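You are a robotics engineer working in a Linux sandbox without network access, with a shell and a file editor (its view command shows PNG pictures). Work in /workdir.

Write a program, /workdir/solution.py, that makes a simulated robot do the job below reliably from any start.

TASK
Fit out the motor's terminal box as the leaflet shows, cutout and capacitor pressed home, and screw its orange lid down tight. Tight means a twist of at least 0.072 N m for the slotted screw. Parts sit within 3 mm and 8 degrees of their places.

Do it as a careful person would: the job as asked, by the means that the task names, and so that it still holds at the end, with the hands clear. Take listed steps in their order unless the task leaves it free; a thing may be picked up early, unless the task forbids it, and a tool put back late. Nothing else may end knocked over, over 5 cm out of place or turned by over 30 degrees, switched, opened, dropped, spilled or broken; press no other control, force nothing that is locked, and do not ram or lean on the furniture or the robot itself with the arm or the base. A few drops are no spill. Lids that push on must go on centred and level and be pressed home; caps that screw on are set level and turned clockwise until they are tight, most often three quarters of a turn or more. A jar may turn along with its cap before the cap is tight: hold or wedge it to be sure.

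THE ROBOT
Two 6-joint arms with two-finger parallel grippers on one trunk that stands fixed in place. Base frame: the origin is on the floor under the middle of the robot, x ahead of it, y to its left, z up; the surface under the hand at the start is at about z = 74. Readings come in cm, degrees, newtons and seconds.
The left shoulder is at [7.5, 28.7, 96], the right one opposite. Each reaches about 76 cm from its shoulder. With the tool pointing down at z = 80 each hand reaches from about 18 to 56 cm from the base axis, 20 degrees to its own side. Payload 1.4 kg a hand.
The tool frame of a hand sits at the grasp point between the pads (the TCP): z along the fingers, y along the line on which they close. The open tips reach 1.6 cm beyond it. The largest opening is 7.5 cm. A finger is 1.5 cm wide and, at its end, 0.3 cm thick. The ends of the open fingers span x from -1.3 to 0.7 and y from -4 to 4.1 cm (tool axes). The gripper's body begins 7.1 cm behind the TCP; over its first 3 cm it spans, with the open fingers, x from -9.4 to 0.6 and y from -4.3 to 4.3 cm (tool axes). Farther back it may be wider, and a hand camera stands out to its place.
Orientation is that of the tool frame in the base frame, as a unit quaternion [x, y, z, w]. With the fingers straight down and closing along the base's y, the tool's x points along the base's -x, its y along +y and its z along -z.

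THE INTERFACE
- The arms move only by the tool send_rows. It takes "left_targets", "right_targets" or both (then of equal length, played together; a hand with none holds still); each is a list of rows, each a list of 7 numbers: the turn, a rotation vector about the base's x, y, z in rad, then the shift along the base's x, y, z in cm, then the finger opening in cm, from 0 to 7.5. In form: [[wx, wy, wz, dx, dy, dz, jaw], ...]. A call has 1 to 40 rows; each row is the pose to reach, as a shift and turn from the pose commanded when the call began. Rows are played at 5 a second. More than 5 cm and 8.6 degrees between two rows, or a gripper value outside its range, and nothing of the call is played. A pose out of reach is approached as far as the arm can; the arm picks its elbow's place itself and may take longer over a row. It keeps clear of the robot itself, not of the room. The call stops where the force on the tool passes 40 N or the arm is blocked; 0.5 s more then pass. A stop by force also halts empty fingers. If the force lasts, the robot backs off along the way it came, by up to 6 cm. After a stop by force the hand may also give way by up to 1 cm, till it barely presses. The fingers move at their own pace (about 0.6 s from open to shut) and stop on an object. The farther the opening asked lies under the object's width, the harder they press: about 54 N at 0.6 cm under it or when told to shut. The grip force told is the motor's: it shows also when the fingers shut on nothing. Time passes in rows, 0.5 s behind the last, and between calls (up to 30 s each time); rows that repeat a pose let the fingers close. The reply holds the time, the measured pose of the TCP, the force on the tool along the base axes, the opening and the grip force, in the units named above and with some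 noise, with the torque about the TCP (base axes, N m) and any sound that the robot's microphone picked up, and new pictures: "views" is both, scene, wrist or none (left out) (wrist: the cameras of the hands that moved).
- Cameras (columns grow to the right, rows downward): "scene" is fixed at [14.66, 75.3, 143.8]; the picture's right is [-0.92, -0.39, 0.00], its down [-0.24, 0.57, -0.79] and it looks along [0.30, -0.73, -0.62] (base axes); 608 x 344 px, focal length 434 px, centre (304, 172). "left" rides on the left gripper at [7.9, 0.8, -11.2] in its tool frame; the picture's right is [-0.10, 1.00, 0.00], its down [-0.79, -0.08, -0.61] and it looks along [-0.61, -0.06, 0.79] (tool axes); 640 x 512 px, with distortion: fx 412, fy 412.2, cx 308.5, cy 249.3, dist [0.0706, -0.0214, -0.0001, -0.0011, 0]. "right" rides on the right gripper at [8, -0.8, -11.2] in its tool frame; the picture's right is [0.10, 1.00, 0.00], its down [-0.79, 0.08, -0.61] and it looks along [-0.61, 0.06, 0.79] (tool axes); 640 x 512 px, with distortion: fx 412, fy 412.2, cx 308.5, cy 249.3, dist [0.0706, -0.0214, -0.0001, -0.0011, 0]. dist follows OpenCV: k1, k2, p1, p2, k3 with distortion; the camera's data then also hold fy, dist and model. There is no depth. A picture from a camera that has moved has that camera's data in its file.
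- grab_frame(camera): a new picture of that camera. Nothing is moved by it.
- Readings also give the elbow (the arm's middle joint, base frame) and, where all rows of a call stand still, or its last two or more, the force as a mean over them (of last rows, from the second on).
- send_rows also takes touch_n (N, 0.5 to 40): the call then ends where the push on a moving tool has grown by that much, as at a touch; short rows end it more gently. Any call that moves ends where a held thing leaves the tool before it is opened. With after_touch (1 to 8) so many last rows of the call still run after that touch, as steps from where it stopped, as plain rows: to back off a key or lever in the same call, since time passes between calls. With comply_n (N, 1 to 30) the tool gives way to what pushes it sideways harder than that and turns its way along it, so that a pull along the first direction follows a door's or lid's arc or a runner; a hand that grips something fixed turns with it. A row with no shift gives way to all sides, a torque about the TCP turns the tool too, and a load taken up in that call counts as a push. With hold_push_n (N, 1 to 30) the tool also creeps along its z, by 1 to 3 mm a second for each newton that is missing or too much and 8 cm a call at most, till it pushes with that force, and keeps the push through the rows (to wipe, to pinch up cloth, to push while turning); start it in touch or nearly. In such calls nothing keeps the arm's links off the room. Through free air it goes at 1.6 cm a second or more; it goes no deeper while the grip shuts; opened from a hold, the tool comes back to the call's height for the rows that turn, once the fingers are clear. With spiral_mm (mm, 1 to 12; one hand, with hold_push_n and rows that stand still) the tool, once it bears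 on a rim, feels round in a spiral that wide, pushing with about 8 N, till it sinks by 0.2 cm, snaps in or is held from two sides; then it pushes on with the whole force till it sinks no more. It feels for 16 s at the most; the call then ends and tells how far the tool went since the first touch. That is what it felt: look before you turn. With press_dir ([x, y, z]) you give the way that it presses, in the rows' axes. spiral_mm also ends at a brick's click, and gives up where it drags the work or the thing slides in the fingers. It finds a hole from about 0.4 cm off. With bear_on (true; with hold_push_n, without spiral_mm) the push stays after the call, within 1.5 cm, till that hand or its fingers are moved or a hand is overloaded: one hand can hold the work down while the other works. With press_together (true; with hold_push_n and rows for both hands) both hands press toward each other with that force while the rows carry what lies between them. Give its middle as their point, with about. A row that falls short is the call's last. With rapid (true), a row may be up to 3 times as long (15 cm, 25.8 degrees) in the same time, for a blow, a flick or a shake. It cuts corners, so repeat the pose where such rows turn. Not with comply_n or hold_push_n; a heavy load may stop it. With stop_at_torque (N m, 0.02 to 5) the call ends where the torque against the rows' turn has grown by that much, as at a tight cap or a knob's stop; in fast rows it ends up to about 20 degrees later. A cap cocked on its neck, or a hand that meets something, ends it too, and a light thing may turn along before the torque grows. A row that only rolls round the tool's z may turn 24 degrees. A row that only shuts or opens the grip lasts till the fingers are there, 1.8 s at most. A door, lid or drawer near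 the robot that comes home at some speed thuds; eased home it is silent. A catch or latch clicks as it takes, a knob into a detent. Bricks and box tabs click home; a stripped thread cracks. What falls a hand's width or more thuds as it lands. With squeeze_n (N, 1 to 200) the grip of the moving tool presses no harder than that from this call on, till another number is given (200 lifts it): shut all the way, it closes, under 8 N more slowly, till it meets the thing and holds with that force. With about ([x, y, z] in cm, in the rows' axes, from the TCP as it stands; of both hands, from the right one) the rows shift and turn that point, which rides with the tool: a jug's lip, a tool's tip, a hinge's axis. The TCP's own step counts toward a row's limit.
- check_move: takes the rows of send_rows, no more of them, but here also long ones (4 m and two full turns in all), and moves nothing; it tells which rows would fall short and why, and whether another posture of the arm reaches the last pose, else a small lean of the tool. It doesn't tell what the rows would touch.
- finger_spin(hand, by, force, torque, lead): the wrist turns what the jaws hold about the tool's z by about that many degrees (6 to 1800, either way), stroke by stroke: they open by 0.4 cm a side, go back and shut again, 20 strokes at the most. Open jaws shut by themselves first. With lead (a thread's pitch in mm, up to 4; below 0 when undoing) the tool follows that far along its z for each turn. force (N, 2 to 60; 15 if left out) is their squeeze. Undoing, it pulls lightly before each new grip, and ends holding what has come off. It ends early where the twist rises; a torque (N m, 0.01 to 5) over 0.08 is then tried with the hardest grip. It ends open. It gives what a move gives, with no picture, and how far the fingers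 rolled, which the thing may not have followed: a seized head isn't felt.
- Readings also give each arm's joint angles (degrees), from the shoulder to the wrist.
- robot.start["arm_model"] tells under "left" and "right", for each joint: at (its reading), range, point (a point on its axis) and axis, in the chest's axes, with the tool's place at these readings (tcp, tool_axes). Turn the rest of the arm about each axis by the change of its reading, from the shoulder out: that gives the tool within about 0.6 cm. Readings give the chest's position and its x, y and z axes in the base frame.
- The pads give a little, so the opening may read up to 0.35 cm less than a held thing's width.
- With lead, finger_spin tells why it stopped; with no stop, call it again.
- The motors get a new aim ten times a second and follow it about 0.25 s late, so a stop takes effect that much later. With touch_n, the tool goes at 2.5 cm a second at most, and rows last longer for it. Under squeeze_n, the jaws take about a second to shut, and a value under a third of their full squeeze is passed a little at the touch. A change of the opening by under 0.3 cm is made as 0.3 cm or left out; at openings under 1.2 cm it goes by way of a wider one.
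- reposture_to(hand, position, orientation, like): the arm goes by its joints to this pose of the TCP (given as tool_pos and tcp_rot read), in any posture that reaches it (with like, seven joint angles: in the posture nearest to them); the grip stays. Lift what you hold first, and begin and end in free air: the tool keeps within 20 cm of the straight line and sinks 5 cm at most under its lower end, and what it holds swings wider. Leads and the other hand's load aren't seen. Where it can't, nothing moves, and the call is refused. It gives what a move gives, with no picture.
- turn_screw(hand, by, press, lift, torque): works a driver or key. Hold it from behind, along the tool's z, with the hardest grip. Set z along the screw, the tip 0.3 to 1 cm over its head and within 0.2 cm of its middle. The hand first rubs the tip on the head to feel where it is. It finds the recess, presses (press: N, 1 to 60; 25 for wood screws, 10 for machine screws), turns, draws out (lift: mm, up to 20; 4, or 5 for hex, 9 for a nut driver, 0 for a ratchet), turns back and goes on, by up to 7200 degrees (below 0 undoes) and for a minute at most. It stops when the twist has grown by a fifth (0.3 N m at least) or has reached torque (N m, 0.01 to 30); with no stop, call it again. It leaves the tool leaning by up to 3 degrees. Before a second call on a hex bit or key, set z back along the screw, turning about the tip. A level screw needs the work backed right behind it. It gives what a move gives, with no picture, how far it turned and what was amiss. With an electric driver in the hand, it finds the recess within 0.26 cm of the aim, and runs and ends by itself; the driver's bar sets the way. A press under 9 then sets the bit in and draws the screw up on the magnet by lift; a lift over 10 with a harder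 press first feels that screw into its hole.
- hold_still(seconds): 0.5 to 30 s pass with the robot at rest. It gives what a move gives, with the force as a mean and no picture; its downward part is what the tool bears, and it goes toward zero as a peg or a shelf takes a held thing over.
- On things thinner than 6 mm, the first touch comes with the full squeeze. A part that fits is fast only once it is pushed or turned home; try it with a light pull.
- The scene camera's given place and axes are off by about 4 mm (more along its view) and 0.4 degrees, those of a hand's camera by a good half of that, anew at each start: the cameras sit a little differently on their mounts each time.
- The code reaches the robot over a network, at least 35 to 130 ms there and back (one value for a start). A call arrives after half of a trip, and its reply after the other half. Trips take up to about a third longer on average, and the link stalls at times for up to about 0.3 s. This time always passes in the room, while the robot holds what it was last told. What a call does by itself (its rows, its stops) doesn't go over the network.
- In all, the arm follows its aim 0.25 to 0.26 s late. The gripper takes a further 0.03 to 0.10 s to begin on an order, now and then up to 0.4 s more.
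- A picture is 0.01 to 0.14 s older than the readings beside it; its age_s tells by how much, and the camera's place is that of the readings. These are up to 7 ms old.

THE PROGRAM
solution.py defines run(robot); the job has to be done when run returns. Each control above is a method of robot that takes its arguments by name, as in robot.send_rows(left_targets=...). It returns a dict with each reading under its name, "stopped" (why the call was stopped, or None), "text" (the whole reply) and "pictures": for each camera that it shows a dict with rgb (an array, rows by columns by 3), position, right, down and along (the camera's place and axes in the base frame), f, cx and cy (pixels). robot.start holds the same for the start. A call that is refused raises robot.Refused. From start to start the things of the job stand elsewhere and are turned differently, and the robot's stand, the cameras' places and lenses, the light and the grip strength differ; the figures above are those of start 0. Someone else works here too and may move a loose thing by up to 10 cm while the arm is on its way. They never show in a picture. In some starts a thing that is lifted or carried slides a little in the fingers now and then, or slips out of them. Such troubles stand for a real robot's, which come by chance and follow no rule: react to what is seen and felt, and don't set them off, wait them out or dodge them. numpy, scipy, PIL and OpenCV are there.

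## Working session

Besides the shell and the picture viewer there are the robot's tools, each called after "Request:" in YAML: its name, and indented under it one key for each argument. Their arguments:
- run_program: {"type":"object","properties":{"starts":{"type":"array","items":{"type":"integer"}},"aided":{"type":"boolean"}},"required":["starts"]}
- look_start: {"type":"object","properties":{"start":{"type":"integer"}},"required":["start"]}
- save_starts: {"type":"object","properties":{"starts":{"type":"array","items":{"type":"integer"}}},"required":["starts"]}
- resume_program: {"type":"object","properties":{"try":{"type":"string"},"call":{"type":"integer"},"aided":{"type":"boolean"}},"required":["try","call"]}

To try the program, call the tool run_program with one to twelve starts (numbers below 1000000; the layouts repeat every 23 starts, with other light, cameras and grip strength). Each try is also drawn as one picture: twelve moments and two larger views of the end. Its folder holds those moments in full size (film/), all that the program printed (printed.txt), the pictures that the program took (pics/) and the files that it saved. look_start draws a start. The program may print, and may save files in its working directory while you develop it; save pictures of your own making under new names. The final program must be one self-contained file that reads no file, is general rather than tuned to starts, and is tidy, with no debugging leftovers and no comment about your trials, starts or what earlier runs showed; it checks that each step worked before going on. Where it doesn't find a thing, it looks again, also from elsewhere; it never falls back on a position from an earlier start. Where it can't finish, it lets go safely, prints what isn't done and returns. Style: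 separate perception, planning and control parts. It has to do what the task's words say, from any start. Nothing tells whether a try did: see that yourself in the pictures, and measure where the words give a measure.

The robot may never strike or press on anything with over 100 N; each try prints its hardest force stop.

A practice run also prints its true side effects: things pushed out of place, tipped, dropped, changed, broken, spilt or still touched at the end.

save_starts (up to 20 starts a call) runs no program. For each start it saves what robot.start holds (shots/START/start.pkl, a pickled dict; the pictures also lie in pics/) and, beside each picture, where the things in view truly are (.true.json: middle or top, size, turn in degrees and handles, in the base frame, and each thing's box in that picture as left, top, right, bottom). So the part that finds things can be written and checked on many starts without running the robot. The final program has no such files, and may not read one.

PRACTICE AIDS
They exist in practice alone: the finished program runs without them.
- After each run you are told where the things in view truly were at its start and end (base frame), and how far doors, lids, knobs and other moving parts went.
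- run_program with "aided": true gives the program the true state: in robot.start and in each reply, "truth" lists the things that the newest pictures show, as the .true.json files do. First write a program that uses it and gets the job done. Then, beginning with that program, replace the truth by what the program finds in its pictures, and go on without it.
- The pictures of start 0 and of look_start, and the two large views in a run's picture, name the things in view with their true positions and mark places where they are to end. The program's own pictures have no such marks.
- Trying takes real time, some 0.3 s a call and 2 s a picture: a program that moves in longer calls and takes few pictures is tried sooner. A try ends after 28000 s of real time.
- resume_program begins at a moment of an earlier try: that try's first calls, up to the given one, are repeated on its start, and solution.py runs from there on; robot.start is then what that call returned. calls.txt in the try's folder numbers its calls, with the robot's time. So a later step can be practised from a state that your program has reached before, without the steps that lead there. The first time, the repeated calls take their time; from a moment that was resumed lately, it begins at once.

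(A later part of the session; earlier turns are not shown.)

```bash
cd /workdir; ls; cat solution.py; wc src/*; cat src/70_fitting.py
```

```text
dev
pics
runs
shots
solution.py
src
start0
tmp
tools
import sys; sys.path.insert(0,'/workdir/dev')
from exp33 import run
     8     74    419 src/00_header.txt
   197    933   7410 src/10_geometry.py
   198   1279   8816 src/20_shapes.py
   110    919   6418 src/25_parts.py
   228   1440  11290 src/30_vision.py
   124    831   6539 src/35_finding.py
   443   3328  25347 src/37_bench.py
   724   5186  40670 src/40_planning.py
   184   1094   9508 src/50_control.py
   273   1610  14413 src/60_job.py
   583   3414  29710 src/70_fitting.py
   220   1137  10253 src/80_steps.py
  3292  21245 170793 total


class Load:
    """A part in a hand: its grip is its pose in the tool's frame."""

    def __init__(self, hand, part, grip, width):
        self.hand, self.part, self.grip, self.width = hand, part, grip, width

    def felt(self):
        return -0.36 < self.hand.opening - self.width < 0.25

    def like(self, grip):
        return angle_between(self.grip, grip) < 5 and np.linalg.norm((self.grip - grip)[:3, 3]) < 0.3

    def easiest(self, stations, space, nearer=0.0):
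        """The station at which the part is best let go as it is held now, with the fingers allowed nearer to things."""
        eased = [Station(s.pose, s.spare, s.rise, s.touch - nearer, s.delicate) for s in stations]
        return easiest_stop(eased, space, self.grip, self.width)

    def check(self, view, screens=(), least=2.0):
        """Makes sure that the part is still held; returns whether it has moved by more than least pixels."""
        fit = fit_held(view, self.part, self.grip, screens)
        if not self.felt() or fit.share < 0.45:
            raise Trouble(f"the {self.part.name} is not in the fingers as it should be")
        before = view.tool @ self.grip
        ends = np.array([self.part.low, self.part.high])
        moved = np.abs(view.project(ends, fit.pose) - view.project(ends, before)).max() > least
        if moved:
            self.grip = inverse(view.tool) @ fit.pose
        return moved


class Site:
    """The box, or the lid once it is on, as one arm's camera last saw it, with the parts that are in it."""

    def __init__(self, cell, hand):
        self.cell, self.hand, self.pose = cell, hand, cell.box
        self.shape = LID.shape if any(part is LID for part, _ in cell.placed) else BOX
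        self.parts = [(part.shape, seat) for part, seat in cell.placed if self.shape is BOX or part is SCREW]

    def screens(self):
        return [(shape, self.pose @ seat) for shape, seat in self.parts + [(self.shape, np.eye(4))]]

    def sight(self, held=()):
        """Takes a picture and fits the site's pose to it; held lists shapes and their grips."""
        return self.fit_to(self.hand.look(), held)

    def fit_to(self, view, held=(), wide=False):
        screens = self.screens()[:-1] + [(shape, view.tool @ grip) for shape, grip in held]
        known, tilt = self.pose, 0.7
        if self.shape is not BOX:
            known, tilt = frame(rz(heading(known[:3, 0])), known[:3, 3]), 0.5
            self.shape = closed_box(self.cell.lid_slip, *walls_in_view(view, known))
        self.fit = track_box(view, self.shape, known, belief((tilt, tilt, 0.7), 0.5), screens, wide)
        if self.fit.share < 0.45 or self.fit.count < 25:
            self.cell.astray = True
            raise Trouble("the box does not look as expected")
        self.pose = self.fit.pose
        if self.fit.share > 0.8 and self.fit.count > 90:
            self.cell.follow_box(self.pose)
        return view


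class Approach:
    """A held part on its way to a seat. Offsets are those of its lowest point, in the site's axes. The part counts
    as moved in the fingers from flicker pixels on, and what was felt of it is forgotten from creep cm on."""

    flicker, creep, spread, farther = 2.0, 0.0, 1.0, 0.0

    def __init__(self, load, site, station, space, rng):
        self.load, self.hand, self.site, self.station, self.space, self.rng = load, load.hand, site, station, space, rng
        self.seating, self.doubt, self.first_grip = SEATINGS[load.part], None, load.grip
        self.seat = shift(z=-self.seating.release) @ inverse(site.pose) @ station.pose

    def tool(self, offset):
        return self.site.pose @ shift(*offset) @ self.seat @ inverse(self.load.grip)

    def offset(self):
        foot = [self.load.part.low * Z]
        return (apply(inverse(self.site.pose) @ self.hand.pose @ self.load.grip, foot) - apply(self.seat, foot))[0]

    def sight(self):
        view = self.site.sight([(self.load.part.shape, self.load.grip)])
        before = self.offset()
        if not self.load.check(view, self.site.screens(), self.flicker if self.doubt else 2.0) and self.doubt:
            return
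        if self.doubt and np.linalg.norm(self.offset() - before) < self.creep:
            self.doubt.seen_to_move(self.offset() - before)
        else:
            sight = unit((view.tool @ self.load.grip - view.pose)[:3, 3]) @ self.site.pose[:3, :3]
            self.doubt = Doubt(sight, self.spread, self.farther, self.rng)
        if not (self.load.like(self.first_grip) or self.load.easiest([self.station], self.space, 0.3)):
            raise Trouble(f"the {self.load.part.name} has slid too far in the fingers")

    def first_aim(self):
        return np.zeros(3)

    def is_inside(self, aim):
        return (self.offset() - aim)[2] < self.seating.inside

    def work_in(self, command, height):
        """Pushes straight down on a part that is only part of the way in, and rocks it a little."""
        if height < self.seating.inside:
            return
        for newtons in (3, 6):
            here = self.offset()
            for sway in (0.25 * X, -0.25 * X, 0.25 * Y, -0.25 * Y, 0 * Z):
                self.hand.bear(self.tool(here + sway - 0.3 * Z), (self.site.pose @ self.seat)[:3, 3], newtons, 1)
            if self.offset()[2] < self.seating.inside - 0.25:
                break
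        self.sight()

    def find_way_in(self, tries=30):
        """Touches down lightly till the part sinks past the height at which a miss is stopped, correcting the
        command each time by a share of the miss that the camera saw. Returns the command for the seat."""
        seating, entry, doubt = self.seating, max(self.seating.ledges), None
        self.hand.reach(self.tool((0, 0, entry + 0.7)), 0.3)
        self.sight()
        for count in range(tries):
            if doubt is not self.doubt:
                aim = self.first_aim()
                doubt, command, since = self.doubt, self.tool(aim), count
            command[2, 3] = self.tool(aim)[2, 3]
            self.hand.dip(command, *((entry + 0.7, seating.trial) if count > since else (entry + 1, entry + 0.5)))
            self.sight()
            if (self.offset() - aim)[2] < entry - 0.2 and np.linalg.norm(self.offset()[:2]) < 0.5:
                self.work_in(command, (self.offset() - aim)[2])
            last, miss, inside = aim, self.offset() - aim, self.is_inside(aim)
            aside = np.linalg.norm(miss[:2])
            if inside and aside < 0.5 and abs(miss[1]) < seating.slack * (1 + count / 10):
                return command
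            if not inside and count > since and doubt is self.doubt:
                if aside < 0.7:
                    self.doubt.stopped_at(self.offset(), seating.ledges)
                aim, miss = self.doubt.aim(), miss * min(1.0, 0.5 / aside)
            command[:3, 3] += self.site.pose[:3, :3] @ (aim - last - max(0.4, 1 / (1 + 0.4 * (count - since))) * miss)
            since += count == since < 3 and aside > 1.0
        raise Trouble(f"the {self.load.part.name} does not go in")

    def lower(self, command):
        """Lowers the part that has found its way in, and pushes on it."""
        if self.seating.push:
            heights = np.arange(self.seating.trial, -0.1, -0.3)
            self.hand.follow([self.hand.arm.solve(shift(z=z) @ command) for z in (*heights, -0.1)])
        for newtons in np.arange(3, self.seating.push + 1, 3):
            if not self.hand.snapped:
                self.hand.bear(shift(z=-0.1) @ command, (self.site.pose @ self.seat)[:3, 3], newtons)
        self.hand.ease()

    def go_in(self):
        self.sight()
        self.lower(self.find_way_in())


class HeldTooDeep(Trouble):
    """A screw does not stand out far enough from the fingertips."""


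class Threading(Approach):
    """A screw on its way through the lid into the box. The pictures don't tell its height well, so that is felt,
    and it is let go only when it stands in the thread."""

    flicker, creep, spread, farther = 4.0, 0.25, 1.7, 0.12
    groundings, leeway = 0, 0.0

    def first_aim(self):
        """Touches the lid beside the hole; anew if the screw may have slid into that."""
        beside = 0.4 * np.sign(self.seat[:3, 3]) * (1, 1, 0)
        command = self.tool(beside)
        self.hand.dip(command, SHANK_LENGTH + 1, SHANK_LENGTH + 0.5)
        self.sight()
        for _ in range(3):
            command[:2, 3] -= self.site.pose[:2, :2] @ (self.offset() - beside)[:2]
            self.hand.dip(command, SHANK_LENGTH + 0.7, self.seating.trial - 0.1)
            self.sight()
            self.doubt.stopped_at(self.offset(), self.seating.ledges)
            if np.linalg.norm(self.offset()[:2]) > 0.33:
                break
        return self.doubt.aim()

    def chances(self):
        """How likely it is that the screw is past the box's rim, and that it is down in the thread."""
        levels = SHANK_LENGTH - LID_PLATE - 0.08, SCREW_STANDS + 0.14 + self.leeway
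        return [self.doubt.chance_below(self.offset()[2], level) for level in levels]

    def is_inside(self, aim):
        """Whether the screw is surely past the box's rim, or likely so with the fingertips down on the lid. It
        has to reach the thread, too: a screw that is let go above that may jump out."""
        past, down = self.chances()
        grounded = lowest_point(inverse(self.site.pose) @ self.hand.pose, self.hand.opening) < LID_PLATE + 0.1
        inside = past > (0.4 if grounded else 0.9)
        self.groundings += grounded and not inside
        if self.groundings > 2 or inside and down < 0.4:
            raise HeldTooDeep("the fingertips meet the lid before the screw is in")
        return inside

    def work_in(self, command, height):
        """Lowers the screw, and commands it farther down where the joints' friction holds the arm back."""
        for beyond in (0.0, 0.35, 0.7):
            self.hand.follow([self.hand.arm.solve(shift(z=z - beyond) @ command) for z in (0.35, 0.2, 0.0, 0.0)])
            self.sight()
            past, down = self.chances()
            if past < 0.3 or down > 0.8:
                break


class Covering(Approach):
    """The lid on its way onto the box. It hides the box, which is therefore sighted from beside it."""

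    def lookouts(self):
        """Offsets at which the box is in sight: on both sides of it where the arm can get there."""
        offsets = np.array([(x, 0, self.seating.above) for x in (-5.5, 5.5, -4, 4)])
        tools = np.array([self.tool(offset) for offset in offsets])
        cost = sum(self.space.work_cost(shift(z=z) @ tools, self.load.width) for z in (0, 1))
        if not np.isfinite(cost).any():
            raise Trouble("the box cannot be seen past the lid")
        return offsets[np.isfinite(cost)][:2]

    def aim_from(self, lookouts):
        poses = []
        for offset in lookouts:
            self.hand.reach(self.tool(offset + Z))
            self.hand.dip(self.tool(offset), 1, 0)
            self.sight()
            poses.append(self.site.pose)
        self.site.pose = poses[0] @ from_twist(twist(inverse(poses[0]) @ poses[-1]) / 2)
        self.hand.reach(self.tool(self.seating.above * Z))

    def hover(self):
        """The command that brings the lid right over the box, as it lies in the fingers after that."""
        for _ in range(4):
            command = self.hand.land(self.tool(0 * Z), 1.7, 0.9)
            if not self.load.check(self.hand.look()):
                return command
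        raise Trouble("the lid keeps sliding in the fingers")

    def set_on(self, command):
        """Lowers the lid till its lips are between the walls, and a little to one side if they land on these.
        Returns whether that worked."""
        asides, aim = itertools.cycle((0.1, -0.1, 0.2, -0.2, 0.0)), 0.0
        for count in range(11):
            self.hand.dip(command, 1.5, self.seating.trial)
            x, y, z = self.offset()
            inside = z < self.seating.inside + 0.006 * count
            if inside and abs(y) < self.seating.slack * (1 + count / 3):
                return True
            if not inside and count % 2 and self.load.check(self.hand.look(), least=4.0):
                break
            aim, gain = x if inside else next(asides) if abs(x - aim) < 0.06 else aim, max(0.7 - 0.1 * count, 0.4)
            command = shift(*self.site.pose[:3, :3] @ (0.7 * (aim - x), -gain * y, 0)) @ command
        self.hand.reach(shift(z=self.seating.above) @ self.hand.pose, 0.3)
        return False

    def go_in(self):
        for _ in range(3):
            self.load.check(self.hand.look())
            self.aim_from(self.lookouts())
            if self.set_on(self.hover()):
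                return
        raise Trouble("the lid does not go onto the box")


class Driver:
    """Turns one screw home with the fingertips, stroke by stroke."""

    def __init__(self, site, tools):
        self.site, self.hand, self.tools = site, site.hand, tools
        self.commands, self.sure, self.press, self.overrun = None, 0, STROKE_PRESS, 5

    def miss(self):
        """How far the fingertips are from where a stroke begins."""
        return (apply(self.hand.pose, [TIP_Z * Z]) - apply(self.site.pose @ self.tools[0], [TIP_Z * Z]))[0]

    def take_hold(self):
        """Comes down around the head and shuts the fingers on it; the camera checks the first landings."""
        hand = self.hand
        for count in range(8):
            hand.dip(self.commands[0], STROKE_LIFT, -self.press)
            if self.sure < 2 or np.linalg.norm(self.miss()[:2]) > 0.15:
                self.site.sight()
                miss = self.miss()
                self.commands[:, :2, 3] -= (0.8 if count == self.sure == 0 else 0.5) * miss[:2]
                self.commands[:, 2, 3] = (self.site.pose @ self.tools)[:, 2, 3]
                self.sure = self.sure + 1 if np.linalg.norm(miss[:2]) < 0.12 else 0
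                if np.linalg.norm(miss[:2]) > 0.2:
                    continue
                if miss[2] > 0.25 and self.press < 0.6:
                    self.press += 0.1
            hand.set_jaw(0)
            if 0.6 < hand.opening < 1.1:
                return
            self.sure = 0
            self.let_go(0)
        raise Trouble("a screw's head cannot be gripped")

    def let_go(self, step):
        """Opens the fingers at a step of the stroke. Shut ones rise first, lest they wedge between head and hood."""
< truncated lines 323-329 >
...l that the pads can give. Returns the degrees turned till then, whether the twist grew, and
        whether the head stayed between the fingers."""
        hand, resisted = self.hand, False
        self.take_hold()
        postures = hand.arm.solve(shift(z=-self.press) @ self.commands)

        def reached():
            return int(np.argmin(np.linalg.norm(postures - hand.posture, axis=1)))

        try:
            hand.follow([*postures[1:], postures[-1]], stop_at_torque=torque)
        except Stopped as stop:
            resisted, self.sure = "torque" in str(stop), min(self.sure, 1)
        free = reached()
        if resisted and hand.opening > 0.6:
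            with contextlib.suppress(Stopped):
                hand.follow(postures[free : free + self.overrun + 1])
            self.overrun = max(self.overrun - (hand.opening < 0.6), 2)
        step, held = reached(), hand.opening > 0.6
        self.let_go(step)
        hand.follow(hand.arm.solve(shift(z=STROKE_LIFT) @ self.commands[[step, *range(step, -1, -1)]]))
        return STROKE_STEP * free * held, resisted and held, held

    def tighten(self, degrees):
        """Strokes till the twist has stopped three of them in a row; False if these degrees don't lead to that. As
        long as the screw should run freely, it takes more twist to stop a stroke, lest the arm's friction do it."""
        self.site.sight()
        self.commands, total, stops, seated = self.site.pose @ self.tools, 0, 0, False
        while total < degrees and stops < 3:
            turned, resisted, held = self.stroke(TIGHT_TORQUE if seated else 1.6 * TIGHT_TORQUE)
            total += max(turned, 30)
            stops = stops + 1 if resisted and turned < 45 else 0 if held else min(stops, 1)
            seated = resisted or not held or total > SCREW_TURN
        return stops == 3


class Fitter(Workcell):
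    """Takes the parts from the bench and puts them into their places."""

    def __init__(self, robot):
        super().__init__(robot)
        self.aimed, self.raked = None, []
        self.depths, self.manner, self.balks = collections.defaultdict(float), None, 0

    def grip_deeper(self, by):
        """Changes how far the fingertips go past a screw's head when they come as they did last time."""
        self.depths[self.manner] = np.clip(self.depths[self.manner] + by, -0.3, 0.3)

    def touch_down(self, hand, thing, move):
        """Sets the open fingertips on the bench, which tells how far away that is, and then around a thing: the
        nearer to their lowest corner, the less they have to keep clear of the place that it goes to. If they land
        on something beside it, they are opened less."""
        lean = (thing.pose @ move.tool)[2, 0]
        self.manner = hand.name, lean > 0
        depth = 0.17 * (lean > 0) + (-0.05 if move.final else 0.19) + self.depths[self.manner]
        grasp = move.tool @ shift(x=2 * lean * depth)
        command, bench = thing.pose @ grasp, np.inf
        beyond = np.clip(2 * hand.arm.softness(command) - 0.3, 0.5, 1.2)
        for count in range(7):
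            hand.dip(command, 1.5, -beyond - 0.2 * (count == 0))
            level = lowest_point(hand.pose, hand.opening)
            hovering, bench = level > bench + 0.12, min(level, bench + 0.12)
            thing.pose = pose = find_at_fingertips(hand.look(), thing, bench)
            miss = (pose @ grasp - hand.pose)[:2, 3]
            if level > PERCHED and hand.jaw > move.width + 1.0:
                hand.set_jaw(hand.jaw - 0.35)
            elif hovering and beyond < 1.4:
                beyond += 0.3
            elif np.hypot(*miss @ rz(heading(hand.pose[:3, 1]))[:2, :2] * (0.45, 1)) < 0.1 + 0.025 * count:
                return
            command = frame((pose @ grasp)[:3, :3], (*(command[:2, 3] + miss / (1 + 0.3 * count)), (pose @ grasp)[2, 3]))
        raise Trouble(f"the fingers do not get around the {thing.part.name}")

    def pick(self, thing, move):
        hand, part = self.hands[move.hand], thing.part
        self.travel(hand, hand.arm.solve(shift(z=BENCH_RISE) @ thing.pose @ move.tool), move.opening)
        pose = find_again(mask_out(hand.look(), self.touching(thing)), thing)
        if pose is None:
            if thing.on_box():
                self.lose(thing)
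            raise Trouble(f"the {part.name} is no longer where it was")
        thing.pose = pose
        hand.misses.append(pose @ move.tool)
        if part is SCREW:
            self.touch_down(hand, thing, move)
        else:
            hand.settle(shift(z=0.8) @ pose @ move.tool, (0.1, 0.1, 0.3), 3)
            hand.reach(pose @ move.tool, 0.3)
        self.load = self.pinch_askew(hand, thing, move) if move.askew else self.grip_squarely(hand, thing, move)
        by_an_edge = part is SCREW and hand.opening < 0.735 and self.depths[self.manner] < 0.2
        if by_an_edge or not self.load.felt():
            if part is SCREW:
                self.grip_deeper(0.12)
            self.let_go(BENCH_RISE, BENCH_SPARE)
            raise Trouble(f"the fingers did not close on the {part.name} as they should")
        hand.misses.pop()
        self.loose = [t for t in self.loose if t is not thing and (t.part is not part or part is SCREW)]
        hand.reach(shift(z=BENCH_RISE) @ hand.pose)
        hand.rest()
        if not move.askew:
            self.load.check(hand.look(), least=0.0)

    def grip_squarely(self, hand, thing, move):
        grip = move.grip.copy()
        grip[[0, 2], 3] = (inverse(hand.pose) @ thing.pose)[[0, 2], 3]
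        hand.set_jaw(0)
        return Load(hand, thing.part, grip, move.width)

    def pinch_askew(self, hand, thing, move):
        """Shuts the jaws while the tool sinks, so that the lower finger stays down."""
        posture = hand.arm.solve(shift(z=-move.sink - 0.3 * (thing.part is not LID)) @ hand.pose)
        hand.jaw = (hand.jaw + move.width) / 2
        hand.send([hand.command + posture - hand.posture], 0.2)
        hand.set_jaw(0)
        return Load(hand, thing.part, move.grip, max(hand.opening, 0.7))

    def rake(self, thing, move):
        """Sets the fingertips down behind a part, or on its far edge, and draws it along the bench."""
        hand = self.hands[move.hand]
        self.travel(hand, hand.arm.solve(shift(z=RAKE_RISE) @ thing.pose @ move.tool), move.opening)
        seen = find_again(hand.look(), thing)
        start = (thing.pose if seen is None else frame(thing.pose[:3, :3], seen[:3, 3])) @ move.tool
        hand.settle(shift(z=0.7) @ start, (0.1, 0.1, 0.3), 3)
        hand.reach(shift(z=-0.5) @ start, 0.3)
        self.raked.append((thing.pose[:3, 3], unit(move.stroke)))
        thing.pose = shift(*move.stroke - 0.7 * unit(move.stroke)) @ thing.pose
        hand.reach(shift(*move.stroke - 0.5 * Z) @ start, 0.15)
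        hand.reach(shift(*move.stroke + RAKE_RISE * Z) @ start, 0.3)
        hand.rest()

    def let_go(self, rise, spare):
        hand, width = self.load.hand, max(self.load.width, self.load.hand.opening)
        hand.set_jaw(width + spare)
        self.load = None
        hand.reach(shift(z=rise) @ hand.pose, 0.3)
        hand.rest()

    def free_stop(self):
        """The station on the bench at which the held part is set down most easily."""
        load, space = self.load, self.space(self.load.hand)
        stops = bench_stops(load.part, {0} | set().union(*load.part.detours), space, self.clutter, self.box)
        tight = [Station(stop.pose, 0.5, stop.rise, -0.3) for stop in stops]
        for options in (stops, tight, [any_way_up(stop, load.part, load.grip, load.width) for stop in stops]):
            stop = load.easiest(options, space)
            if stop:
                return stop
        raise Missing(f"there is no room to set the {load.part.name} down")

    def put_down(self, station=None):
        """Sets the held part down on the bench: at this station if the part lies well in the fingers for that."""
        load, hand = self.load, self.load.hand
        for _ in range(3):
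            station, grip = station or self.free_stop(), load.grip
            self.travel(hand, hand.arm.solve(shift(z=station.rise) @ station.pose @ inverse(grip)))
            if hand.opening < EMPTY:
                raise Trouble(f"the {load.part.name} has slipped out of the fingers")
            load.width = load.width if load.felt() else hand.opening
            with contextlib.suppress(Trouble):
                load.check(hand.look())
            if load.like(grip) or load.easiest([station], self.space(hand), 0.4):
                break
            station = None
        else:
            raise Trouble(f"the {load.part.name} keeps sliding in the fingers")
        hand.reach(shift(z=-0.7) @ station.pose @ inverse(load.grip), 0.15)
        hand.ease()
        rest = int(np.argmax([rest[2, :3] @ station.pose[2, :3] for rest in load.part.rests]))
        self.loose.append(Thing(load.part, rest, hand.pose @ load.grip))
        self.aimed = None
        self.let_go(station.rise, station.spare)

    def insert(self, station):
        """Sets the held part into its seat and lets go. The site and the seat that it aims at are kept."""
        hand, kind = self.load.hand, {LID: Covering, SCREW: Threading}.get(self.load.part, Approach)
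        approach = kind(self.load, Site(self, hand), station, self.space(hand), self.rng)
        self.travel(hand, hand.arm.solve(approach.tool(approach.seating.above * Z)))
        self.aimed = approach.site, approach.seat
        for either in self.hands.values():
            either.snapped = False
        try:
            approach.leeway = 0.05 * self.balks
            approach.go_in()
        except HeldTooDeep:
            self.grip_deeper(-0.12)
            self.balks += 1
            raise
        self.balks = 0
        self.let_go(station.rise, station.spare)

    def poise(self, place, newtons, opening, yaws):
        """Brings the fingertips over a place in the box's frame. Returns the hand, the tool's pose with them at
        the place, and where that is."""
        plan = plan_press([self.space(hand) for hand in self.usable], self.box @ shift(*place), newtons, opening, yaws)
        if plan is None:
            raise Missing("the fingertips cannot get to it")
        hand, tool = self.hands[plan[0]], inverse(self.box) @ plan[1]
        site = Site(self, hand)
        self.travel(hand, hand.arm.solve(shift(z=3) @ self.box @ tool), opening)
        site.sight()
        hand.settle(shift(z=0.9) @ site.pose @ tool, (0.08, 0.08, 0.2), 3)
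        return hand, site.pose @ tool, apply(site.pose, [place])[0]

    def centre_capacitor(self, seat):
        """Slides the capacitor along its clips by shutting the fingers lightly on its two ends."""
        hand, tool, _ = self.poise(seat[:3, 3] + 0.7 * Z, 0, FULL_OPENING, (0, 180))
        hand.settle(tool, (0.15, 0.06, 0.15), 3)
        hand.set_jaw(2 * CAPACITOR.high[1] - 0.2, 5)
        hand.set_jaw(FULL_OPENING)
        hand.reach(shift(z=3) @ tool, 0.3)

    def press_home(self, part, seat):
        """Presses on a part's top with the fingertips, harder and harder till it is heard to snap."""
        opening, sunk = (1.4, 0.25) if part is CAPACITOR else (0.0, 0.0)
        yaws = [yaw for yaw in range(0, 360, 10) if not opening or abs(wrap(yaw - 90, 180)) <= 30]
        hand, tool, top = self.poise(seat[:3, 3] + (part.high - sunk) * Z, HARDEST_PRESS, opening, yaws)
        hand.reach(shift(z=-0.25) @ tool, 0.15)
        with contextlib.suppress(Stopped):
            hand.press(shift(z=-0.25) @ tool, top)
        hand.follow([hand.arm.solve(tool)], 0.5)
        hand.reach(shift(z=3) @ tool, 0.3)

    def goals(self, part, seats):
        """The stations at which a part is let go over these seats."""
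        seating, (spare, touch) = SEATINGS[part], {LID: (1.2, 0.1), SCREW: (0.7, 0.0)}.get(part, (0.5, 0.1))
        rise = seating.above - seating.release
        return [Station(self.box @ shift(z=seating.release) @ seat, spare, rise, touch, part is SCREW) for seat in seats]

    def plan(self, thing, goals):
        """The first move that brings a loose part towards one of the goals, or None."""
        part, spaces = thing.part, [self.space(hand, thing) for hand in self.usable]
        if part is SCREW and thing.rest:
            return plan_topple(thing, spaces, self.clutter, self.rng)
        stops = functools.partial(bench_stops, part, part.detours[thing.rest], spaces[0], self.clutter, self.box)
        moves = plan_moves(part, on_bench(part, thing.pose), goals, stops, spaces)
        move = moves[0] if moves else plan_fetch(thing, stops(), spaces, self.rng)
        drifts = [way for place, way in self.raked if np.linalg.norm(place - thing.pose[:3, 3]) < 6][-1:]
        return move if move and not move.doubtful() else plan_rake(thing, spaces, self.clutter, self.rng, drifts) or move

    def next_move(self, thing, goals):
        """Plans a move. Where there is no sure one, more looks clear the map, and then its margins are cut."""
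        views, move = [], None
        for count, self.clutter.slack in enumerate((0.0, 0.0, 0.7, 1.5)):
            if count:
                views.append(self.look_at(thing.pose[:3, 3], 25, views))
                self.study(views[-1:])
            move = self.plan(thing, goals) or move
            if move and not move.doubtful():
                break
        if move is None:
            raise Missing(f"the {thing.part.name} lies where it cannot be gripped")
        return move

    def target(self, move, goals):
        """The station that a move can end at, given how the part truly lies in the fingers; or None."""
        if self.load.like(move.grip):
            return move.target
        stations, nearer = (goals, 0.12) if move.final else ([move.target], 0.4)
        return self.load.easiest(stations, self.space(self.load.hand), nearer)

    def recover(self):
        """After trouble: lifts the hand clear and, if it still holds a part, sets that down on the bench."""
        for hand in self.out:
            with contextlib.suppress(Stopped):
                if not self.load and hand.jaw < hand.opening - 0.3:
                    hand.set_jaw(hand.opening + 0.8)
                if hand.opening < hand.jaw - 0.5 and hand.opening < 1.5:
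                    hand.set_jaw(0)
                hand.lead = np.zeros(6)
                hand.reach(shift(z=np.clip(RIM_Z + 5 - hand.pose[2, 3], 0, 3)) @ hand.pose, 0.3)
                hand.rest()
        if self.load and self.load.hand.opening >= EMPTY:
            self.put_down()
        elif self.load:
            self.lost.append(self.load.hand.pose[:3, 3])
            self.load = None
        views = []
        while self.astray and len(views) < 3:
            views.append(self.look_at(self.box[:3, 3], 26, views, steepest=35))
            with contextlib.suppress(Trouble):
                Site(self, self.hands[views[-1].hand]).fit_to(views[-1], wide=True)
```

```bash
cd /workdir; cat src/80_steps.py; cat src/00_header.txt; cat dev/full.py; cat tools/mode.sh
```

```text
class Job(Fitter):
    """The leaflet's steps, each tried till it is seen to have worked."""

    def __init__(self, robot):
        super().__init__(robot)
        self.holes = [frame(pos=hole + LID_PLATE * Z) for hole in HOLES]

    def persist(self, step, tries=10):
        """Does a step, and starts it over after any trouble that may be mended."""
        for attempt in range(tries):
            try:
                if attempt:
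                    self.recover()
                return step()
            except Trouble as trouble:
                if isinstance(trouble, Missing) or attempt == tries - 1:
                    raise
                print(f"Trying again: {trouble}.")
            finally:
                if self.clutter:
                    self.clutter.slack = 0.0

    def look_over(self):
        self.persist(self.survey, 3)
        self.map_bench(list(PARTS) + [SCREW] * (len(self.holes) - 1))

    def bring(self, part, seats):
        """Fetches a part, if need be by way of other places on the bench, and sets it into one of the seats."""
        goals = self.goals(part, seats)
        for _ in range(6):
            thing = self.locate(part)
            move = self.next_move(thing, goals)
            if move.stroke is not None:
                self.rake(thing, move)
                continue
            self.pick(thing, move)
            station = self.target(move, goals)
            if station and move.final:
                self.insert(station)
                return
            self.put_down(station)
        raise Trouble(f"the {part.name} does not get any nearer to its place")

    def sightings_of(self, place, distance, count=3, near=None, **wishes):
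        """Pictures of a place in the box's frame from several sides, each with the site fitted to it. If a hand
        is near a site and looks down on the place, its picture comes first."""
        views = []
        if near and unit((near.hand.pose @ near.hand.mount)[:3, 3] - apply(self.box, [place])[0])[2] > 0.6:
            with contextlib.suppress(Trouble):
                yield near.sight(), near
        for _ in range(count):
            views.append(self.look_at(apply(self.box, [place])[0], distance, views, **wishes))
            site = Site(self, self.hands[views[-1].hand])
            with contextlib.suppress(Trouble):
                yield site.fit_to(views[-1]), site

    def seated(self, part, site, seat):
        """How far a part is from its seat, or None if it isn't there. Pictures that show it near its seat have to
        outnumber those that show it well away."""
        votes, tolerance = 0, {CAPACITOR: (0.3, 0.8, 0.45), SCREW: (0.45, 0.45, 0.6)}.get(part, (0.3, 0.3, 0.45))
        for view, site in self.sightings_of(seat[:3, 3], 18, 4, site):
            pose = find_seated(view, part, site.pose @ seat, site.screens())
            if pose is not None:
                offset = (inverse(site.pose) @ pose - seat)[:3, 3]
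                miss = np.linalg.norm(offset / tolerance)
                votes += int(miss < 1) - int(miss > 1.5)
                if votes > 0:
                    return offset
        return None

    def install(self, part, seats):
        """Sets a part into one of the seats, unless it has dropped into one in a try that went wrong. Returns
        the seat and how far the part is from it."""
        for fresh in (False, True):
            if fresh:
                self.bring(part, seats)
            if self.aimed:
                site, seat = self.aimed[0], self.aimed[1] @ shift(z=SCREW_STANDS * (part is SCREW))
                offset = self.seated(part, site if fresh else None, seat)
                self.aimed = None
                if offset is not None:
                    self.placed.append((part, seat))
                    return seat, offset
        self.lost.append(self.box[:3, 3])
        raise Trouble(f"the {part.name} is not in its place")

    def fit(self, part):
        seat, offset = self.persist(functools.partial(self.install, part, part.seats))
        off_centre = itertools.chain([abs(offset[1]) > 0.15], itertools.repeat(True))

        def home():
            return not SEATINGS[part].snaps or any(hand.snapped for hand in self.hands.values())

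        def press():
            if not home() and part is CAPACITOR and next(off_centre):
                self.centre_capacitor(seat)
            if not home():
                self.press_home(part, seat)
            if not home():
                raise Trouble(f"the {part.name} has not snapped home")

        self.persist(press, 4)

    def lid_offset(self):
        """The lid's pose in the box's frame, seen from the side; None if no picture shows it on the box."""
        views = []
        for _ in range(4):
            views.append(self.look_at(self.box[:3, 3] - Z, 22, views, self.box[:3, 0], 72, apply(self.box, WALLS.points)))
            offset = lid_on_box(views[-1], self.box)
            if offset is not None:
                return offset
        return None

    def cover(self):
        """Puts the lid on, and lifts and sets it again till its holes are over the box's."""
        aim = np.eye(4)
        for count in range(6):
            self.bring(LID, [aim @ seat for seat in LID.seats])
            self.aimed = None
            self.placed.append((LID, np.eye(4)))
            offset = self.lid_offset()
            if offset is not None and abs(offset[1, 3]) < LID_PLAY + 0.02 * count and offset[2, 3] < LID_LIP / 2:
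                self.lid_slip = offset[1, 3]
                self.holes = [shift(y=-self.lid_slip) @ hole for hole in self.holes]
                return
            self.placed.pop()
            self.loose.append(Thing(LID, 0, self.box))
            self.loose[-1].pose = self.box @ (np.eye(4) if offset is None else offset)
            aim = aim if offset is None or abs(offset[1, 3]) > 0.25 else shift(y=-0.7 * offset[1, 3]) @ aim
        raise Trouble("the lid does not sit squarely on the box")

    def screw_in(self, hole):
        """The entry of the screw that stands in a hole, among the placed parts; or None."""
        return next((p for p in self.placed if p[0] is SCREW and np.allclose(hole[:2, 3], p[1][:2, 3])), None)

    def start_screw(self, holes):
        """Stands a screw in whichever of these holes is free and easiest."""
        seats = [hole @ turn for hole in holes if not self.screw_in(hole) for turn in SCREW.seats]
        self.persist(functools.partial(self.install, SCREW, seats), 12)

    def screw_height(self, hole):
        """How high a screw's head stands over the lid, seen from the side; None if no picture shows it."""
        for view, site in self.sightings_of(hole[:3, 3], 15, along=self.box[:3, 1], steepest=65):
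            height = head_height(view, site.pose @ hole, site.screens())
            if height is not None:
                return height
        return None

    def tighten(self, hole):
        screw = self.screw_in(hole)
        others = self.placed = [entry for entry in self.placed if entry is not screw]
        try:
            plan = plan_strokes([self.space(hand) for hand in self.usable], (self.box @ hole)[:3, 3])
            if plan is None:
                raise Missing("the screw cannot be reached for turning")
            hand = self.hands[plan[0]]
            self.travel(hand, hand.arm.solve(shift(z=STROKE_LIFT + 1) @ plan[1][0]), STROKE_OPENING)
            tight = Driver(Site(self, hand), inverse(self.box) @ plan[1]).tighten(1.4 * SCREW_TURN)
            hand.reach(shift(z=1.5) @ hand.pose)
            height = self.screw_height(hole)
        finally:
            self.placed = others + [screw]
        if not tight or height is None or height > SCREW_SEATED + 0.15:
            raise Trouble("a screw is not yet tight on the lid")
        self.placed = others + [(SCREW, hole @ shift(z=SCREW_SEATED))]

    def screw_down(self, hole):
        """Tightens the screw in a hole. If that fails and it turns out not to be there, it is set anew."""
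        for last in (False, False, True):
            if not self.screw_in(hole):
                self.start_screw([hole])
            try:
                return self.persist(functools.partial(self.tighten, hole), 2)
            except Trouble as trouble:
                if last or isinstance(trouble, Missing):
                    raise
            self.recover()
            screw = self.screw_in(hole)
            self.placed = [entry for entry in self.placed if entry is not screw]
            if self.seated(SCREW, None, screw[1]) is None:
                self.lost.append((self.box @ hole)[:3, 3])
            else:
                self.placed.append(screw)

    def steps(self):
        """Each step's name, the step, and whether the later ones depend on it."""
        yield "look over the bench", self.look_over, True
        for part in FITTINGS:
            yield f"fit the {part.name}", functools.partial(self.fit, part), True
        yield "put the lid on", functools.partial(self.persist, self.cover), True
        for number in range(len(self.holes)):
            yield f"set screw {number + 1}", functools.partial(self.start_screw, self.holes), False
        for number in (0, 3, 1, 2):
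            yield f"tighten the screw in hole {number + 1}", functools.partial(self.screw_down, self.holes[number]), False

    def withdraw(self):
        """Sets down what a hand still holds and takes both arms away from the work."""
        for step in (self.recover, *(functools.partial(self.park, hand) for hand in self.hands.values())):
            try:
                self.persist(step, 3)
            except Exception as trouble:
                print(f"While withdrawing: {trouble}.")


def run(robot):
    job, undone, blocked = Job(robot), [], False
    for name, step, needed in job.steps():
        try:
            if not blocked:
                step()
                continue
        except Exception as trouble:
            print(f"Could not {name}: {trouble}.")
            job.withdraw()
            blocked = needed or job.load is not None
        undone.append(name)
    job.withdraw()
    print("Not done: " + "; ".join(undone) + "." if undone else "The box is fitted out and its lid is screwed down.")
"""Fits out a motor's terminal box as its leaflet shows, and screws the lid down.

The terminal block goes onto its pegs, the thermal cutout into its socket, the capacitor into its clips and the
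grommet into the notch; then the lid is set on and its four screws are turned tight with the fingertips.

The file has five parts: geometry, models of the things, perception, planning, and control with the job's steps.
"""

import builtins, io, re
LOG=open('log.txt','w',buffering=1); say=builtins.print
def logprint(*a,**k):
    k.pop('file',None); k.pop('flush',None); say(*a,file=LOG,**k)
from tracer import *
import tracer, harness
for m in (lib,tracer,harness): m.print=logprint
print=logprint
def stamp(): return f'[{S.spy.n} t={S.spy.t:.0f}]'
def near(part,p):
    t=sorted(S.spy.true(KEY[part]),key=lambda t:np.linalg.norm(np.array(t['centre'][:2])-p[:2]))
    return t and (np.round(t[0]['centre'],1).tolist(),t[0]['tilt'],t[0]['yaw'])
after(Hand,'dip',lambda r,h,p,hi,lo:None)
def on_plan(mv,c,th,goals):
    if mv is None: return print(stamp(),'PLAN none',th.part.name,th.pose[:2,3])
    T=th.pose@mv.tool
    if mv.stroke is not None: return print(stamp(),'PLAN RAKE',th.part.name,th.pose[:2,3],mv.hand,f'cost {mv.cost:.1f} slack {c.clutter.slack} lean {lean(T)} stroke',mv.stroke,'tip',apply(T,[TIP_Z*Z])[0],'true',near(th.part,th.pose[:3,3]))
    print(stamp(),'PLAN',th.part.name,th.pose[:2,3],'rest',th.rest,f'score {th.score:.2f}',mv.hand,'final' if mv.final else f'stop {mv.target.pose[:2,3]}',f'lean {lean(T)} cost {mv.cost:.1f}',f'ASKEW tilt {np.degrees(np.arcsin(T[2,1])):.0f} yaw {wrap(heading(T[:3,1])-heading((th.pose@inverse(mv.grip))[:3,1])):.0f} o {mv.opening:.1f}' if mv.askew else '','true',near(th.part,th.pose[:3,3]))
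after(Fitter,'plan',on_plan)
def on_tips(r,v,t,level):
    print('  tips',None if r is None else apply(inverse(v.tool),[r[:3,3]])[0],f'lv{lowest_point(v.tool,v.opening)-TABLE_Z:+.2f}/{level-TABLE_Z:+.2f}'.replace(".",","))
    save_overlay(f'{S.spy.n}_tips',v,[(t.part.shape,t.pose if r is None else r)],t.pose[:3,3],160,3)
after(lib,'find_at_fingertips',on_tips)
after(Fitter,'target',lambda r,c,mv,g:print('  grip change',tw(c.load.grip@inverse(mv.grip))[:3].round(),(c.load.grip-mv.grip)[:3,3],'goal' if r else 'NO GOAL'))
after(Fitter,'centre_capacitor',lambda r,c,s:print(stamp(),'centred'))
after(Fitter,'put_down',lambda r,c,s=None:print(stamp(),'put down',c.loose[-1].pose[:2,3]))
after(Fitter,'press_home',lambda r,c,p,s:print(stamp(),'pressed',r))
after(Workcell,'inspect',lambda r,c,t:r or print(stamp(),'LOST',t.part.name,t.pose[:2,3],near(t.part,t.pose[:3,3])))
after(Workcell,'take_stock',lambda r,c,g,w,*a:print(stamp(),'stock',[(t.part.name[-5:],t.pose[:2,3].round().tolist()) for t in r]))
after(Covering,'set_on',lambda r,A,t:print('  on',tw(inverse(A.site.pose@A.seat)@A.hand.pose@A.load.grip)))
after(Covering,'offset',lambda r,A:print('  lid off',r))
def on_seated(r,v,part,pose,screens):
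    print(stamp(),'seated',None if r is None else tw(inverse(pose)@r),truth(part))
    save_overlay(f'{S.spy.n}_seated',v,[(part.shape,pose if r is None else r)],pose[:3,3],200,2)
after(lib,'find_seated',on_seated)
def on_side(r,v,lid):
    print(stamp(),'lid_on_box',None if r is None else tw(r),truth(LID)); save_overlay(f'{S.spy.n}_side',v,[(LID.shape,lid)]+([(WALLS,lid@inverse(r))] if r is not None else []))
after(lib,'lid_on_box',on_side)
def on_head(r,v,hole,scr):
    print(stamp(),'head',r,truth(SCREW)); save_overlay(f'{S.spy.n}_head',v,[(HEAD,hole@shift(z=r or 0))],hole[:3,3],120,3)
after(lib,'head_height',on_head)
after(Driver,'take_hold',lambda r,d:print(f' {S.spy.n} hold',d.miss(),d.hand.opening,f'{d.site.fit.share:.2f}',end=''))
after(Driver,'stroke',lambda r,d,tq:print(tq,' ->',r,[(t[2],int(t[4])) for t in truth(SCREW)]))
after(lib,'plan_strokes',lambda r,*a:print(stamp(),'STROKES',r and (r[0],5*len(r[1]),lean(r[1][0]))))
after(Hand,'look',lambda v,h:setattr(v,'call',S.spy.n))
REC=open('records.pkl','wb')
def record(name):
    f=getattr(lib,name)
    def g(*a):
        b=io.BytesIO(); Light(b).dump((a,S.spy.truth)); pickle.dump((name,S.spy.n,b.getvalue()),REC); REC.flush()
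        return f(*a)
    setattr(lib,name,g)
for _n in ('find_at_fingertips','lid_on_box','find_seated','head_height','find_again','fit_held'): record(_n)
TROUBLES=[]
_init=Trouble.__init__
def tinit(s,*a):
    _init(s,*a); print(stamp(),'TROUBLE',*a)
    if 'torque gr' in str(a[0]): return
    TROUBLES.append(f'{S.spy.n}:'+re.sub('stopped in row . ','',str(a[0]))[4:40])
    if hasattr(S,'view'): cv2.imwrite(f'{S.spy.n}_trouble.jpg',S.view.rgb[...,::-1])
Trouble.__init__=tinit
def checkpoint(c,spy,name):
    c.truth=[t for t in [*getattr(c,'truth',[]),*spy.all.values()] if name=='survey' or 'motor' in t['name']]
    if name!='survey': c.views=list(c.lenses().values()); c.sightings={}
    dump(c,spy,name)
def run(robot,stop=99):
    try:
        spy,c=revive(robot); out=[]; t0=time.process_time()
        for k,(name,step,needed) in enumerate(c.steps()):
            if k<c.done or k>=stop: continue
            print(stamp(),'=====',name)
            try: step(); out.append(f'{k}:{spy.t:.0f}')
            except Trouble as e:
                out.append(f'FAIL {name}: {e}'); c.withdraw()
                if needed: break
            c.done=k+1; checkpoint(c,spy,'survey' if k==0 else f's{k}')
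        c.withdraw()
    except Exception: say(traceback.format_exc(limit=-3))
    say(' '.join(out),f'cpu {time.process_time()-t0:.0f}'); say(len(TROUBLES),TROUBLES[:8]); spy.save()
#!/bin/bash
printf "import sys; sys.path.insert(0,'/workdir/dev')\nfrom $1 import run\n" > /workdir/solution.py
```

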